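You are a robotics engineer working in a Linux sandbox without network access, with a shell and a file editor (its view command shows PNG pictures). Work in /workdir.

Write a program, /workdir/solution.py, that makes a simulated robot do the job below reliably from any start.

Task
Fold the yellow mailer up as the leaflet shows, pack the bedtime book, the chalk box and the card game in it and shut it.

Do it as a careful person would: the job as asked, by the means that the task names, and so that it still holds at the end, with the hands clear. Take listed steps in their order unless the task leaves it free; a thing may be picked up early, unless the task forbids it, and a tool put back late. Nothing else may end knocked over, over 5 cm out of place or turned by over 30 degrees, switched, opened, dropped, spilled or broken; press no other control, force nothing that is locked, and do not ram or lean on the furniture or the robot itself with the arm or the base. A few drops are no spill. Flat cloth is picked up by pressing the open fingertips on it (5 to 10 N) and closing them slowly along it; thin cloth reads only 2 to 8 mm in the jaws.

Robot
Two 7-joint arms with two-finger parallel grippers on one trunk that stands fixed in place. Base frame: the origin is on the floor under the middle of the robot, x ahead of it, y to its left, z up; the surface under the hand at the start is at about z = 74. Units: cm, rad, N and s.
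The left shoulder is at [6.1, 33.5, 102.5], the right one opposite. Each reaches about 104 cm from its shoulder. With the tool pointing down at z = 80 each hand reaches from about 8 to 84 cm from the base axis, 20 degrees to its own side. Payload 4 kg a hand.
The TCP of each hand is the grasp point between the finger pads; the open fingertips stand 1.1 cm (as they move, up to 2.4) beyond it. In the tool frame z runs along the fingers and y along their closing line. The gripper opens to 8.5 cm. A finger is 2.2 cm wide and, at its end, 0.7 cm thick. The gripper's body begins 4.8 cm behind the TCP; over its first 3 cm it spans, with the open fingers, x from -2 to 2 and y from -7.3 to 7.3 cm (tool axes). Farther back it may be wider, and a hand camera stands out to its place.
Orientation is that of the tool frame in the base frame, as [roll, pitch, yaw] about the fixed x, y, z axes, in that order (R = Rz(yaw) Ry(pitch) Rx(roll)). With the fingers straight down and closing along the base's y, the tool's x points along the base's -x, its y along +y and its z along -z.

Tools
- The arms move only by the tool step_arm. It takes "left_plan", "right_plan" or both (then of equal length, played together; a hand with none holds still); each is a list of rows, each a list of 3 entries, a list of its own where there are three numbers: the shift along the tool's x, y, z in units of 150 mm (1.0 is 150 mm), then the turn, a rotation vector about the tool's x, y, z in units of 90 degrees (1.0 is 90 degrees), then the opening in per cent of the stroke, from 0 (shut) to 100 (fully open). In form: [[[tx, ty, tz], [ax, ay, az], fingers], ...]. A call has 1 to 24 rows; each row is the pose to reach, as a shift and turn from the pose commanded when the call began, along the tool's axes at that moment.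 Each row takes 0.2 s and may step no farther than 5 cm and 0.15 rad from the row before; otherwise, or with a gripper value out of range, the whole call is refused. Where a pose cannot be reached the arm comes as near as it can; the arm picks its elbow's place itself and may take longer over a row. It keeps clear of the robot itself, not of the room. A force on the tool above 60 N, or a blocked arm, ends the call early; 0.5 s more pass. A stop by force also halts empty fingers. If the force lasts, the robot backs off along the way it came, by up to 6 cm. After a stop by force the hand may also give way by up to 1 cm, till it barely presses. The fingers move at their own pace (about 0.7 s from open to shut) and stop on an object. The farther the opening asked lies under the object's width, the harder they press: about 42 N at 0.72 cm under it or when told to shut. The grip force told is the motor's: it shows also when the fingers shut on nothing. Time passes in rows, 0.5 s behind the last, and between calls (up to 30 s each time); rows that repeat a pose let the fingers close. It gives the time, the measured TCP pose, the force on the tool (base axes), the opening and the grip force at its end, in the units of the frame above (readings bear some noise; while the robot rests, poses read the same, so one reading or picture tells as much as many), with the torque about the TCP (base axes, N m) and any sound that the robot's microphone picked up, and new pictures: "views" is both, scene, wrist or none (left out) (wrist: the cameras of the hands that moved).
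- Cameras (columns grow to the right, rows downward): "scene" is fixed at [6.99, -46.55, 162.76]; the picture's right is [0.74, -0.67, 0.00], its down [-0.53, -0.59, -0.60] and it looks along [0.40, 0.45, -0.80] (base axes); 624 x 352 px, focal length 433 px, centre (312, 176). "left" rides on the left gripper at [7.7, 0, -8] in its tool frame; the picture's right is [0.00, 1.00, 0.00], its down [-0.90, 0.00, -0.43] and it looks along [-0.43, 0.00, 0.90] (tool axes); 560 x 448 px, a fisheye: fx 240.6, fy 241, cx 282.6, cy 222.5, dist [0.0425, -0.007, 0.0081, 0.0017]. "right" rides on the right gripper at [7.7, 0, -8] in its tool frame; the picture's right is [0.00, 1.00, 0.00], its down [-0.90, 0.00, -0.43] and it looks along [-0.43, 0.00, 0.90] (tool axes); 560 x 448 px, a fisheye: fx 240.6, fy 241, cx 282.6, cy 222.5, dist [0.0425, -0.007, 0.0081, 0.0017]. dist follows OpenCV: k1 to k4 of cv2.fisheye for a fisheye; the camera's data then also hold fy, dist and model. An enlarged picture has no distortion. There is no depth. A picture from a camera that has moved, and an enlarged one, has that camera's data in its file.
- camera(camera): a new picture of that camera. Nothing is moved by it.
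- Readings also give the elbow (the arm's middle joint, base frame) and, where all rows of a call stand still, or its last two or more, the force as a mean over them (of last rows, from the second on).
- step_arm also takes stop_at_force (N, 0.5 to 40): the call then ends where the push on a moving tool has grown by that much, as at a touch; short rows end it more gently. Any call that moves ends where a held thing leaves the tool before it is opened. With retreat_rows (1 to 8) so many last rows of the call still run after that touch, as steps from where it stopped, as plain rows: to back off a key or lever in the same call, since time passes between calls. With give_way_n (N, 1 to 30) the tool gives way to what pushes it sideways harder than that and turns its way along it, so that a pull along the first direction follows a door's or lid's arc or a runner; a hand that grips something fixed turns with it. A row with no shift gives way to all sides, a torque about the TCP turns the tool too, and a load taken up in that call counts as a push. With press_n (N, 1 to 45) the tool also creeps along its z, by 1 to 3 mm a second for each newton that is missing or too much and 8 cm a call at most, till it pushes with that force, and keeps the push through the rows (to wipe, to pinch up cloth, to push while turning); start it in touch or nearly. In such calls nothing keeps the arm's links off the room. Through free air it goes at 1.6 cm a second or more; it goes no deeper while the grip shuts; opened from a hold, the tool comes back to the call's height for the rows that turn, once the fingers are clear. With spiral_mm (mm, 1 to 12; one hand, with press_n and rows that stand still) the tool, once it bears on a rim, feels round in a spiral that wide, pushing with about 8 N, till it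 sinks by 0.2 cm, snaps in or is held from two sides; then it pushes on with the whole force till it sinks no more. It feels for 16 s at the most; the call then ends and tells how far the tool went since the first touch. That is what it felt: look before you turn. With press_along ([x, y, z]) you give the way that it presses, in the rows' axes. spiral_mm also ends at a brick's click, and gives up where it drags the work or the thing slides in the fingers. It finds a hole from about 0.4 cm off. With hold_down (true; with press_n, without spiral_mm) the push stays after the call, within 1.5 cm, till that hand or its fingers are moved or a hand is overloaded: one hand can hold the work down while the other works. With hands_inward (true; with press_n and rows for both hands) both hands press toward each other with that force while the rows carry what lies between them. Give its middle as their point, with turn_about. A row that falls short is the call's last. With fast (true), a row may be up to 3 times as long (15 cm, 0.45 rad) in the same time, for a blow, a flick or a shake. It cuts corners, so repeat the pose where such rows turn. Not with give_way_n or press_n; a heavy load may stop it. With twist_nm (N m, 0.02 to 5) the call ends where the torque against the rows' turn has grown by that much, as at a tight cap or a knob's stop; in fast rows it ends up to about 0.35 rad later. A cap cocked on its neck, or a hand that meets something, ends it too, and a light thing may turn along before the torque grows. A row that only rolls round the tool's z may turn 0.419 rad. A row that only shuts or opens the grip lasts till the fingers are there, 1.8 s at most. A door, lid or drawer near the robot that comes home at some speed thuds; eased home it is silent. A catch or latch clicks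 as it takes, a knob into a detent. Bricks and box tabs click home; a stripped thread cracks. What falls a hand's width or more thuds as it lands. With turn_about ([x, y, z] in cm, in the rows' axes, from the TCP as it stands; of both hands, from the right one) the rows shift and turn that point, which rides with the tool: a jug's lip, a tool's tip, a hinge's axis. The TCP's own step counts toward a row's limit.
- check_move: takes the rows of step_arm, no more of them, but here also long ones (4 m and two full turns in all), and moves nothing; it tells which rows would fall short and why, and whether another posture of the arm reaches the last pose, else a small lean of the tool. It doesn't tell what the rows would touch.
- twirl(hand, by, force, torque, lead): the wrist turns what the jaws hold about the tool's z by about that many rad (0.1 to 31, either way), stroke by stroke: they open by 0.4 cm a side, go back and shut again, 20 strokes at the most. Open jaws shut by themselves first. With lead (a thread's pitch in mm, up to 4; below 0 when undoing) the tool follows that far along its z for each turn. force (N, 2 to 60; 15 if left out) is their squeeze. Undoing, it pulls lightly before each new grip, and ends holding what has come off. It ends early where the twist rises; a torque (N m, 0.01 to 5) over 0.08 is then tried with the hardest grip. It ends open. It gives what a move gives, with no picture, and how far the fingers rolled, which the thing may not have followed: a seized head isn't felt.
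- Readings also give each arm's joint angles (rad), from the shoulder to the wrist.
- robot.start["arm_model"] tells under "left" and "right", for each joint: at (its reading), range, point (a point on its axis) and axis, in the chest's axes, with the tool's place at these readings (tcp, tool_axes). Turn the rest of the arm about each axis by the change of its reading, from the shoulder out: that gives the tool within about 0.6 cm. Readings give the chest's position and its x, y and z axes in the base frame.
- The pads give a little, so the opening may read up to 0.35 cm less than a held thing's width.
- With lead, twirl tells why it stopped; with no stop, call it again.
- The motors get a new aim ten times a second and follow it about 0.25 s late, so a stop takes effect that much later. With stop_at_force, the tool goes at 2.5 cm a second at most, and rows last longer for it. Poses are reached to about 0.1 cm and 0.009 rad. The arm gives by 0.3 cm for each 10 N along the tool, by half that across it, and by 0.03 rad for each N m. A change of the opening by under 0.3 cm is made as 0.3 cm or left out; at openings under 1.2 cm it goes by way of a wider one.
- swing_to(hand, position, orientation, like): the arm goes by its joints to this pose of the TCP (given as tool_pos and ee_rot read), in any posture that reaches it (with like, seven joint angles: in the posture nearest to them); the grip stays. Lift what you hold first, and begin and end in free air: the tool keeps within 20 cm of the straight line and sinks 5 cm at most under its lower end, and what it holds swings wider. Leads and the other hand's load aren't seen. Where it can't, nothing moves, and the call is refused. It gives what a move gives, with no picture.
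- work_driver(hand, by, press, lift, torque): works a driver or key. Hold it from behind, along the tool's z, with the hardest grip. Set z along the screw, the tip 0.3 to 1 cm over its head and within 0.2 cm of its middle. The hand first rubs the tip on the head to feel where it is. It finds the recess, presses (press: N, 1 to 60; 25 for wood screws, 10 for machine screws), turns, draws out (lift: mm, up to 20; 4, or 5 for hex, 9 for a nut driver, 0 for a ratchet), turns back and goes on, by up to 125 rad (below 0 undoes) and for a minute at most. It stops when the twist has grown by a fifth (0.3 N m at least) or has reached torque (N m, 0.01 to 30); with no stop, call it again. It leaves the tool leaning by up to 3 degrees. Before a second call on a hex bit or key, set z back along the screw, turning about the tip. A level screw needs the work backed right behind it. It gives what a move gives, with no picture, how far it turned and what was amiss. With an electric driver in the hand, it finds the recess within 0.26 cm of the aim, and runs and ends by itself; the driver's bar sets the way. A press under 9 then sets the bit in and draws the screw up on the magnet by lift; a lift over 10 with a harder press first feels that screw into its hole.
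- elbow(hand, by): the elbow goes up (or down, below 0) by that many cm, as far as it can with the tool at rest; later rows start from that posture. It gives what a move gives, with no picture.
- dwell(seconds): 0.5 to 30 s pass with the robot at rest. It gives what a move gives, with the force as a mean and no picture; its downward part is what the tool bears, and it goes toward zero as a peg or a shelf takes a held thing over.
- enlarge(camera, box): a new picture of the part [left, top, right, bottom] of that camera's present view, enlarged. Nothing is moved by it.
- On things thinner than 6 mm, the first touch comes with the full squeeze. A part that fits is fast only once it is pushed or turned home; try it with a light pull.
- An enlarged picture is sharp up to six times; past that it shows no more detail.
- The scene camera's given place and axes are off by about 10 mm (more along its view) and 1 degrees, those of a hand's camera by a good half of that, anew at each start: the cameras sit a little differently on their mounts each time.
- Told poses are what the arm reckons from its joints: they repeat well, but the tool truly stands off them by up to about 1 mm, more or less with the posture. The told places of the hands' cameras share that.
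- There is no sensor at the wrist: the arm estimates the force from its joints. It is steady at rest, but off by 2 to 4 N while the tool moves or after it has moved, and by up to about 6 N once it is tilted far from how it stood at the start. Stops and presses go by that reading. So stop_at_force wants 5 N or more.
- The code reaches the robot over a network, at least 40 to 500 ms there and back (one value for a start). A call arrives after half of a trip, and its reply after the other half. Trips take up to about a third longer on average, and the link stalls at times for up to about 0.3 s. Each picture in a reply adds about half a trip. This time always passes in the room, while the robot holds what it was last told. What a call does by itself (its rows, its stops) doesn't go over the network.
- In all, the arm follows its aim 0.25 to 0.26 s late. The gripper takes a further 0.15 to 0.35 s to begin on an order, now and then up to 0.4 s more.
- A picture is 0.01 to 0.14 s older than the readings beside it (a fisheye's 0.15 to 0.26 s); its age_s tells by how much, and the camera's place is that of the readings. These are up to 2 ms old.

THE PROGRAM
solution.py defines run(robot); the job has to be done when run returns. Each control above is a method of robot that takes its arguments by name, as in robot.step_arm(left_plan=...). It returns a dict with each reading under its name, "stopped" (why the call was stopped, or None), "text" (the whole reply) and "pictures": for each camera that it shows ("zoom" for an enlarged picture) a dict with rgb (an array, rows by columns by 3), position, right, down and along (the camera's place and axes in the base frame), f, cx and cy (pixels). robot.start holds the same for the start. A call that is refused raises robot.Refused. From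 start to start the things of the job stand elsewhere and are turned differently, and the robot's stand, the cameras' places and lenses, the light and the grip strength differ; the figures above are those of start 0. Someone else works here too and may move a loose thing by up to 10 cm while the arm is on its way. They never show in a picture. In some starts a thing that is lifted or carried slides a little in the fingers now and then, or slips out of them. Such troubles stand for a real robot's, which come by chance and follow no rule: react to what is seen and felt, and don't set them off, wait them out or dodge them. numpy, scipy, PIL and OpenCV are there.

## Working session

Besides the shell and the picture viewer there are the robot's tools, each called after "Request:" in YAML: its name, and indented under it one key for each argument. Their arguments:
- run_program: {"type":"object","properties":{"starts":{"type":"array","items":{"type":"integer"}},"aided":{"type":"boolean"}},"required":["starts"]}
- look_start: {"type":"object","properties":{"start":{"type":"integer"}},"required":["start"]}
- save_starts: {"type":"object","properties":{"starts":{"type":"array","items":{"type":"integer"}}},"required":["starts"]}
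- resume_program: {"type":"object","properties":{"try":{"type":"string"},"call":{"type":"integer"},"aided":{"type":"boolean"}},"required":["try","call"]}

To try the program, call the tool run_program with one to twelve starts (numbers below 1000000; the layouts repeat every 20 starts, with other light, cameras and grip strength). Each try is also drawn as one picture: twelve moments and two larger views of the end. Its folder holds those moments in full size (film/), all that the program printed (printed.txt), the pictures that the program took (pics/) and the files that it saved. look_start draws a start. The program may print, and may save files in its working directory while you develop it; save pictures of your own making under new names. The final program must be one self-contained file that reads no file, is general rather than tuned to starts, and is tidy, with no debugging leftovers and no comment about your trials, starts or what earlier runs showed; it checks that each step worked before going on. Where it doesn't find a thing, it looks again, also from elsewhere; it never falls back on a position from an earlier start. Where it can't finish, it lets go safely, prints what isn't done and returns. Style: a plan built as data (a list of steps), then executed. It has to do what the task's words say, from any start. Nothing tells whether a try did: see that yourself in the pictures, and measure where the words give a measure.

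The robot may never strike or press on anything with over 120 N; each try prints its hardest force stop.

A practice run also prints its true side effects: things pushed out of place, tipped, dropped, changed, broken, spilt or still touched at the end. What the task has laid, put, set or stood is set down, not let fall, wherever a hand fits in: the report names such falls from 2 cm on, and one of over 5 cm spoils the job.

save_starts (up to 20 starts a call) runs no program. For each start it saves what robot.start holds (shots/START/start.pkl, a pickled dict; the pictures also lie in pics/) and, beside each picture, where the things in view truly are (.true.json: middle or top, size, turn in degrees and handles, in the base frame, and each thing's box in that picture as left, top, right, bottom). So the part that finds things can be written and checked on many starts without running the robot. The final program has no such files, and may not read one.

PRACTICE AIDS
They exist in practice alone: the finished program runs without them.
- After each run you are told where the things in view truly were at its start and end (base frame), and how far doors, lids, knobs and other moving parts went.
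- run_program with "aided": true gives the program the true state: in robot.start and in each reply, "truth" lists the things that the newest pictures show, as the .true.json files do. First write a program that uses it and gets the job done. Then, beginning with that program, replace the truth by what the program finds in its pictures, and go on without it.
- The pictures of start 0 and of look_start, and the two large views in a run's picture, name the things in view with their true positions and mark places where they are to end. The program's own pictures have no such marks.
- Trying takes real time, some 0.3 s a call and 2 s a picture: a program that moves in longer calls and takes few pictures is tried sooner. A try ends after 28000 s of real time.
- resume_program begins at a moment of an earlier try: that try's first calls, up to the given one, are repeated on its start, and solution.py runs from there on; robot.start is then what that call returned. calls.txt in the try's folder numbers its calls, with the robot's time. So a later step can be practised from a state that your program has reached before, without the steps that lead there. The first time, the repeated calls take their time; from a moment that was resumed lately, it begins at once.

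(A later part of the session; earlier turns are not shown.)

```bash
cd /workdir && sed -n 980,1420p solution.py; cp solution.py bak/final_061.py
```

```text
def roll_side(job, side):
    """Raise a side wall and roll its inner half over the ears."""
    arms, box, hand = job.arms, job.box, HANDS[side]
    root = box.crease(f"{hand} outer").moved(box.along(-0.5, 0, 0))

    def ridge(outer, inner):
        return root._replace(point=root.at(outer, 7.29) + 0.7 * root.toward((outer + inner) / 2))

    def lifting(outer, inner):
        lean, roll = np.interp(outer, (20, 80), (42, 0)), np.interp(outer, (20, 70), (70, 0))
        rot = job.axes((-0.27, side * sin(lean), cos(lean)), (-cos(roll), -side * sin(roll), 0))
        return behind(ridge(outer, inner), inner, 7.1, 2.6, rot)

    def rolling(outer, inner, backing, step=0.8):
        touch = ridge(outer, inner).at(inner, 4.0, CARD / 2)
        gap = backing - (touch - root.point) @ root.out
        return tip_way(touch, job.axes((-0.27, 0, 1), (-1, 0, 0)), gap, step, -root.out)

    start = min(box.angles[f"{hand} outer"] - 15, 60)
    rising = [lifting(outer, 25 + 1.5 * outer) for outer in range(20, 71, 10) if outer > start]
    if start < 15:  # the other hand tips the mailer a little, so that the fingers get under the wall
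        level, under = arms.aim[-side]._replace(step=0.3), lifting(16, 16)
        pivot, tilt = box.at(0, -9.83 * side, 0), turn(box.along(side, 0, 0), 9)
        arms.together({-side: [level._replace(pos=pivot + tilt @ (level.pos - pivot), rot=tilt @ level.rot)],
                       side: [shifted(under, 3 * root.out + 10 * UP)]})
        arms.go(side, shifted(under, 3 * root.out, 3.0), under, lifting(18, 30), lifting(20, 45))
        arms.go(-side, level)
    else:
        arms.go(side, shifted(rising[0], 4 * root.out + 10 * UP), shifted(rising[0], 4 * root.out, 3.0))
    arms.go(side, *rising)
    arms.go(side, rolling(80, 145, 2.5, 1.0), rolling(90, 160, 2.5, 1.0),
            *[rolling(92, inner, np.interp(inner, (205, 230), (2.2, 0.3))) for inner in range(170, 231, 10)])


def fold_side(job, side):
    """Roll a side wall in, squeeze its halves together and press it down till its tabs click home."""
    arms, clicks = job.arms, job.arms.clicks

    def astride(gap, height, step=0.6):
        place = (-0.5, side * (10.0 - max(gap, 1.0) / 2), height)
        return job.tip(place, job.axes((-0.27, 0, 1), (-1, 0, 0)), gap, step)

    if job.box.angles[f"{HANDS[side]} outer"] < 80:
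        roll_side(job, side)
    else:
        arms.go(side, *[astride(5.0, height, 3.0)._replace(gap=7.0) for height in (13, 4.2)])
    arms.go(side, astride(3.2, 4.2), astride(3.4, 1.5))
    arms.go(side, *[astride(*pair) for pair in np.repeat(((2.6, 1.5), (2.0, 1.7), (1.4, 1.9), (0.3, 2.1)), 3, 0)])
    for _ in range(4):
        if arms.gap(side) > 1.3:
            arms.wait(SET_TIME / 2)
    if arms.gap(side) > 1.3:
        raise Failed("the inner wall does not come up to the outer one")
    arms.go(side, astride(0.3, 0.7, 0.2))
    arms.wait(SET_TIME / 2)
    arms.jaws(side, 2.5)
    arms.go(side, astride(0, 10, 2.0)._replace(gap=2.5), astride(0, 10))
    arms.go(side, astride(0, 8.3), astride(0, 7.2, 0.3))
    arms.bear_down(side, 23)
    job.park(side, astride(0, 12, 2.0))
    if arms.clicks - clicks < 2 and not job.attempt:
        raise Failed("the tabs have not clicked")


# ---------------------------------------------------------------- packing

BOTH_REACH = vec(47.5, 20.5, TABLE)  # where both hands can pack and shut the mailer
LOOKOUTS = [(54, -22, 100), (45, -30, 180), (54, -38, 100), (48, -5, 180)]  # x, y and the camera's heading
STACK_U = 0.4  # the gifts lie a little behind the middle, clear of the tuck flap
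OVER_WALL = 10.5


def slide(job, goal):
    """Bring the mailer, held by its front wall, square to the robot at this place."""
    side = job.holding[1]
    at, back = job.arms.aim[side], job.box.rot.T
    way = Way(goal + back @ (at.pos - job.box.origin), back @ at.rot, at.gap, 0.6)
    job.box = Mailer(goal, 0, job.box.angles)
    job.arms.go(side, way)
    job.park(-side)


def by_box(job, place, gap, step=4.0):
    """The right hand turned as it has to be to fit into the mailer."""
    return downward(RIGHT, job.box.at(*place), job.box.yaw + 180, gap, step)


def beside(job):
    return by_box(job, (0, -20, OVER_WALL + 2), OPEN)


def sight(job, gift, near, radius, rise=0.0):
    """Take a picture and find a gift in it. After a mishap it may lie with its plain back up."""
    view = job.view(RIGHT)
    spot = find_gift(view, gift, near, radius, rise)
    if job.attempt:
        back = find_gift(view, gift._replace(marks=()), near, radius, rise)
        spot = best_of([spot, back._replace(match=back.match - 0.12)])
    return spot, view


def in_mailer(job, spot):
    u, v, _ = job.box.local(spot.middle)
    return abs(u) < 6 and -9 < v < 15


def seek(job, gift):
    """Look for a gift on the table, from one place after another."""
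    spots = []
    for x, y, heading in np.roll(LOOKOUTS, job.attempt, 0):
        job.arms.go(RIGHT, downward(RIGHT, vec(x, y, TABLE + 28), heading, OPEN))
        spots.append(sight(job, gift, vec(x, y, TABLE + 2), 32)[0])
        if spots[-1].match > GOOD_MATCH:
            break
    if best_of(spots).match < FAIR_MATCH or in_mailer(job, best_of(spots)):
        raise Failed(f"the {gift.name} is not to be seen on the table")
    return best_of(spots)


def over(spot, height, gap, step=4.0):
    """The jaws square to a gift, with their tips this high above its top."""
    heading = 15 + (spot.heading - 15) % 180
    return downward(RIGHT, spot.middle + 0.5 * vec(cos(heading), sin(heading), 0) + height * UP, heading, gap, step)


def close_in(job, gift, spot):
    """Come down over a gift, seeing it anew at each stage, till it lies where it was last seen."""
    job.arms.go(RIGHT, over(spot, 10.5, OPEN))
    spot = best_of([spot._replace(match=FAIR_MATCH), sight(job, gift, spot.middle, 13)[0]])
    for _ in range(4):
        job.arms.go(RIGHT, over(spot, 3, OPEN), stop_at_force=14)
        before = spot
        spot, view = sight(job, gift, vec(*spot.middle[:2], TABLE + 2), 12, 2.0 if job.attempt > 1 else 0.5)
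        if spot.match < FAIR_MATCH:
            break
        if np.linalg.norm(spot.middle - before.middle) < 0.8 and max(spot.match, before.match) > GOOD_MATCH:
            return spot, view
    raise Failed(f"the {gift.name} is not where it was")


def room_wanted(gift, spot, view):
    """How a gift has to be shifted so that a finger fits between it and its neighbours."""
    axes, shift = turn(UP, spot.heading), 0.0
    for other in GIFTS[GIFTS.index(gift) + 1:]:
        seen = find_gift(view, other, spot.middle, 11)
        along, across, _ = ((face(other, seen) - spot.middle) @ axes).T
        beside = across[(abs(along) < 2) & (abs(across) < gift.size[1] / 2 + 2.1)]
        if seen.match > 0.85 * GOOD_MATCH and beside.size:  # a finger hides a part of it
            shift -= np.sign(beside.mean()) * (gift.size[1] / 2 + 3.2 - abs(beside).min())
    return shift * axes[:, 1]


def drag(job, on_top, shift):
    """Slide a gift along with the shut fingers pressed lightly on its top."""
    arms, above = job.arms, shifted(on_top, 4.5 * UP)
    arms.go(RIGHT, backed_off(above, 7), above)
    arms.move({RIGHT: [shifted(on_top, -2.5 * UP, 0.3)]}, stop_at_force=6)
    arms.bear_down(RIGHT, 10)
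    arms.go(RIGHT, shifted(arms.aim[RIGHT], shift, 0.6))
    arms.go(RIGHT, shifted(arms.aim[RIGHT], 12 * UP, 2.0))


def face(gift, spot):
    return level_grid(spot.middle, spot.heading, gift.size, 0.2).reshape(-1, 3)


def pick_up(job, gift):
    """Find a gift, make room for the fingers if need be, and grip it by its long sides."""
    arms, width = job.arms, gift.size[1]
    spot = seek(job, gift)
    too_near = job.box.local(spot.middle)[1] + 22
    if too_near > 4:
        shift = job.box.along(0, -too_near, 0)
        drag(job, tip_way(spot.middle + 0.7 * UP, job.axes((0, -0.85, 1), (0, 1, 0)), 0), shift)
        spot = spot._replace(middle=spot.middle + shift)
    spot, view = close_in(job, gift, spot)
    shift = room_wanted(gift, spot, view)
    if shift.any():
        drag(job, over(spot, 0, 0), shift)
        spot, view = close_in(job, gift, spot._replace(middle=spot.middle + shift))
    gripping = over(spot, 0.4 - THICK, width - 0.35, 0.5)
    around = gripping._replace(gap=width + 2)
    arms.go(RIGHT, shifted(around, 3 * UP, 1.0))
    arms.go(RIGHT, around, stop_at_force=14)
    arms.go(RIGHT, gripping)
    if not holds(job, gift):
        raise Failed(f"the jaws have not got the {gift.name}")


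def holds(job, gift):
    return abs(job.arms.gap(RIGHT) - gift.size[1]) < 0.22


def raised(way):
    return shifted(way, (TABLE + OVER_WALL + 2 - way.pos[2]) * UP, 3.0)


def lay_down(job, lying, before):
    """Take the held gift by that way, lower it till it rests near this pose, let go and rise."""
    arms = job.arms
    arms.go(RIGHT, before, raised(lying), shifted(lying, 2 * UP, 2.0), carrying=True)
    arms.move({RIGHT: [shifted(lying, -0.5 * UP, 0.25)]}, carrying=True, stop_at_force=8)
    arms.jaws(RIGHT, lying.gap + 1.85)
    arms.go(RIGHT, raised(arms.aim[RIGHT]))


def put_in(job, gift):
    """See how the gift sits in the jaws, take it over the wall and lay it on the base or the gifts before it."""
    arms, taken, halt = job.arms, job.arms.aim[RIGHT], (0, -26, 4.5)
    try:
        arms.go(RIGHT, shifted(taken, 3.6 * UP, 1.5), by_box(job, halt, taken.gap, 3.0), carrying=True)
        held, _ = sight(job, gift, job.box.at(*halt) + 1.2 * UP, 3, 0.6)
        ahead = np.clip(job.box.local(held.middle)[0], 0, 3) if held.match > GOOD_MATCH else 0.5
        job.has_moved()
        lying = by_box(job, (STACK_U - ahead, 0, CARD + GIFTS.index(gift) * THICK + 0.4), taken.gap)
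        lay_down(job, lying, by_box(job, (0, -18, OVER_WALL), taken.gap, 3.0))
    except Failed:
        if holds(job, gift):
            lay_down(job, taken, raised(arms.aim[RIGHT]))
        raise


def look_in(job, gift, *before):
    """Go along these ways and look into the mailer. Returns the gift's spot, if it is in there."""
    job.arms.go(RIGHT, *before, by_box(job, (0, 0, OVER_WALL), OPEN))
    top = job.box.at(STACK_U, 0, CARD + (GIFTS.index(gift) + 1) * THICK)
    spot, view = sight(job, gift, top, 7, 3.5 if job.attempt else 0.8)
    job.park(RIGHT, beside(job))
    if spot.match > GOOD_MATCH and in_mailer(job, spot):
        return spot
    inside = level_grid(top, job.box.yaw, (11, 18), 0.5)  # of a gift that leans, only the colour tells
    coloured = inside[sample(view.tints(gift.colour)[0], view.pixels(inside)) > 0.5]
    return Spot(0, coloured.mean(0), job.box.yaw) if len(coloured) > 30 else None


def clear_flaps(job, gift, spot):
    """Draw a packed gift toward the middle for as long as it lies where the tuck flap or a wing has to go."""
    for _ in range(4):
        if not spot:
            raise Failed(f"the {gift.name} is not to be seen in the mailer")
        u, v, z = job.box.local(face(gift, spot))
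        if u.min() > -5.1 and abs(v).max() < 8.2:
            return
        job.hold((by_wall, LEFT))
        job.arms.go(RIGHT, beside(job))
        drag(job, by_box(job, (-0.5, np.clip(v.mean(), -5, 0), z.mean()), 0),
             job.box.along(max(-4 - u.min(), 0), -np.sign(v.mean()) * max(abs(v).max() - 7, 0), 0))
        job.park(RIGHT, beside(job))
        job.hold(None)
        spot = look_in(job, gift, beside(job))


def pack(job, gift):
    spot = job.attempt and look_in(job, gift, beside(job))  # it may have slipped into the mailer
    if not spot:
        pick_up(job, gift)
        put_in(job, gift)
        spot = look_in(job, gift)
    clear_flaps(job, gift, spot)


# ---------------------------------------------------------------- shutting

TUCKED_IN = 70  # the lid stays down this far only if the tuck flap is behind the front wall


def bend_tuck(job, fold=132):
    arms, box = job.arms, job.box

    def bending(start, end, count):
        return [on_tuck(box.folded({"back": 90, "lid": lid, "tuck": tuck}), RIGHT, 0)
                for lid, tuck in np.linspace(start, end, count)]

    around = on_tuck(box, RIGHT, 5.0)
    arms.go(RIGHT, backed_off(around, 10), around)
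    job.pinch(RIGHT)
    arms.go(RIGHT, *bending((box.angles["lid"], box.angles["tuck"]), (-25, fold), 16))
    arms.wait(SET_TIME)
    arms.go(RIGHT, *bending((-25, fold), (-2, 76), 8))
    job.let_go(RIGHT, 1.6)


def fold_wing(job, side, fold=162):
    """Sweep a wing round with one finger, and squeeze it to the lid with the other behind that."""
    rise = job.box.crease("lid").toward(job.box.angles["lid"])
    crease = job.box.crease(f"{HANDS[side]} wing").moved(6.0 * rise)
    rot = tool_axes(crease.out + 0.3 * rise, rise)

    def pushing(angle, step=1.5):
        pad = behind(crease, angle, 6.3, 1.5, rot).pos + rot[:, 2] * tip_reach(0)
        return tip_way(pad, rot, 6.5, step, crease.up)

    def squeezing(angle):
        pad = crease.at(angle, 4.8, CARD / 2) + 0.3 * crease.out
        gap = (pad - crease.point) @ crease.up + CARD / 2 + np.interp(angle, (100, 135), (1.5, 0))
        return tip_way(pad, rot, gap, 1.5, crease.up)

    job.arms.go(side, backed_off(pushing(-35), 8), pushing(-35, 2.5))
    job.arms.go(side, *map(pushing, np.linspace(-35, 85, 11)), *map(squeezing, np.linspace(100, fold, 10)))
    job.arms.wait(SET_TIME + 2)
    job.park(side, *map(squeezing, np.linspace(fold, 80, 10)), backed_off(squeezing(80), 8, 3.0))


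def along_front(job):
    """The left hand low beside the mailer, from where it shows if the lid or the tuck flap sticks out."""
    return job.tip((-6.8, 20, 10), job.axes((0, 1.4, 1), (0, -1, 0)), OPEN)


def over_lid(job, v, height, step=4.0):
    return job.tip((-4.3, v, height), job.axes((0, 0.7, 1), (0, -1, 0)), 0, step)


def tuck_in(job, fold=118):
    """Lower the lid with a finger on it and one on the tuck flap, and steer the flap in behind the front wall.

    The right hand stands behind the mailer meanwhile, so that it doesn't slide away."""
    arms, box = job.arms, job.box
    lid, tuck = box.angles["lid"], box.angles["tuck"]
    backing = job.axes((0.42, -0.9, 1), (1, 0, 0))

    def claw(lid, tuck, step=0.6, clear=0.0):
        crease = box.folded({"back": 90, "lid": lid}).crease("tuck")
        on_lid, on_flap = crease.at(0, -4.3, CARD / 2), crease.at(tuck, 4.3, CARD / 2)
        lean = max(-12, lid + tuck / 2 - 90)
        away = box.along(-sin(lean), 0, cos(lean))
        rot = tool_axes(away + box.along(0, 0.7, 0), box.along(0, -1, 0))
        pad = on_flap + (0.63 + clear) * away + box.along(0, -0.9, 0)
        return tip_way(pad, rot, np.linalg.norm(on_lid - on_flap), step, box.along(-1, 0, 0))

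    def clawing(start, end, count, step=0.6):
        return [claw(*pair, step) for pair in np.linspace(start, end, count)]

    if lid > TUCKED_IN:
        return
    above = claw(lid, tuck, 4.0, 3.0)
    job.approach({LEFT: [shifted(above, box.along(0, 18, 2)), above]})
    arms.go(LEFT, claw(lid, tuck, 1.0), *clawing((lid, tuck + 2), (42, tuck + 2), 10, 1.0), stop_at_force=14)
    arms.go(RIGHT, job.tip((9, -14, 14), backing, 0), job.tip((9, 1, 12), backing, 0),
            job.tip((9, 1, 4), backing, 0, 2.5), job.tip((7.35, 1, 4), backing, 0, 0.5))
    arms.go(LEFT, *clawing((42, tuck + 2), (46, fold), 10))
    arms.go(LEFT, *clawing((46, fold), (63, fold - 4), 6))
    arms.go(LEFT, *clawing((63, fold - 4), (68, 70), 6), *clawing((68, 70), (90, 5), 9), stop_at_force=25)
    arms.wait(SET_TIME / 2)
    job.post({LEFT: [shifted(arms.aim[LEFT], 3 * UP, 1.0), over_lid(job, 8, 16), along_front(job)]})
    job.park(RIGHT, job.tip((9.35, 1, 4), backing, 0, 1.0), job.tip((9.35, 1, 18), backing, 0))


def press_home(job):
    job.approach({LEFT: [over_lid(job, 8, 16), over_lid(job, -0.9, 11)]})
    job.arms.go(LEFT, over_lid(job, -0.9, 7.3, 0.4), stop_at_force=30)
    job.arms.wait(SET_TIME / 2)
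    job.post({LEFT: [over_lid(job, -0.9, 11, 0.6), over_lid(job, 8, 16), along_front(job)]})


# ---------------------------------------------------------------- the plan

# A step: what it is for, what to call, how the mailer is steadied, the folds that it leaves,
# and the least angles that have to be seen afterwards.
Step = namedtuple("Step", "aim action args holding folds least", defaults=((), None, {}, {}))
TRIES = 5


def wall_step(wall, action, angle, ears):
    folds = {wall: angle, f"left {wall} ear": ears, f"right {wall} ear": ears}
    return Step(f"raise the {wall} wall", action, (), None, folds, {wall: 78})


def ear_step(side, wall):
    name = f"{HANDS[side]} {wall} ear"
    return Step(f"fold in the {name}", fold_ear, (side, wall), (by_front, -side), {name: 87}, {name: 68})


def side_step(side):
    hand = HANDS[side]
    folds = {f"{hand} inner": 95, f"{hand} top": 85, f"{hand} outer": 89.7,
             f"{hand} front ear": 90, f"{hand} back ear": 90, "front": 90, "back": 89.3}
    return Step(f"fold and lock the {hand} wall", fold_side, (side,), (by_front, -side), folds, {f"{hand} inner": 90})


def wing_step(side):
    name = f"{HANDS[side]} wing"
    return Step(f"fold in the {name}", fold_wing, (side,), (by_tuck, -side), {name: 95}, {name: 88})


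PLAN = [
    Step("find the blank", survey),
    Step("lay the blank square", square),
    wall_step("front", raise_front, 91, -34),
    wall_step("back", raise_back, 88, -15),
    *[ear_step(side, wall) for side in (LEFT, RIGHT) for wall in ("back", "front")],
    Step("set the lid upright", stand_back, (RIGHT,), (by_front, LEFT), {"back": 88, "right wing": -10}, {"back": 83}),
    side_step(RIGHT),
    side_step(LEFT),
    Step("bring the mailer within both hands' reach", slide, (BOTH_REACH,), (by_front, RIGHT)),
    *[Step(f"pack the {gift.name}", pack, (gift,)) for gift in GIFTS],
    Step("fold the tuck flap", bend_tuck, (), (by_front, LEFT), {"tuck": 75, "lid": -3}, {"tuck": 60}),
    wing_step(LEFT),
    wing_step(RIGHT),
    Step("tuck the flap in", tuck_in, (), None, {"lid": 88, "tuck": 91}, {"lid": TUCKED_IN}),
    Step("press the lid home", press_home, (), None, {"lid": 91, "tuck": 88}, {"lid": 86, "tuck": 80}),
]


def check(job, step):
    """See that the mailer has the shape that it should, and that the step's folds have kept."""
    views = job.look()
    for name, least in step.least.items():
        hidden = name.endswith(("ear", "wing"))
        angle = flap_angle(job.box, views[step.args[0]], name) if hidden else job.box.angles[name]
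        if angle < least:
            raise Failed(f"the {name} crease stands at {angle:.0f} degrees")


def carry_out(job, step):
    """Do a step, anew from clear hands if it goes wrong. Returns whether it is done."""
    job.pending = step.folds
    for job.attempt in range(TRIES):
        try:
            if job.attempt:
                job.recover()
            job.hold(step.holding)
            step.action(job, *step.args)
            check(job, step)
        except (Failed, job.robot.Refused) as trouble:
            print(f"{step.aim}: {trouble}")
        else:
            job.folds.update(step.folds)
            return True
    return False


def run(robot):
    job = Job(robot)
    for number, step in enumerate(PLAN):
        if not carry_out(job, step):
            job.clear_hands()
            print("Not done: " + "; ".join(left.aim for left in PLAN[number:]) + ".")
            return
    print("The mailer is folded, packed and shut.")
```

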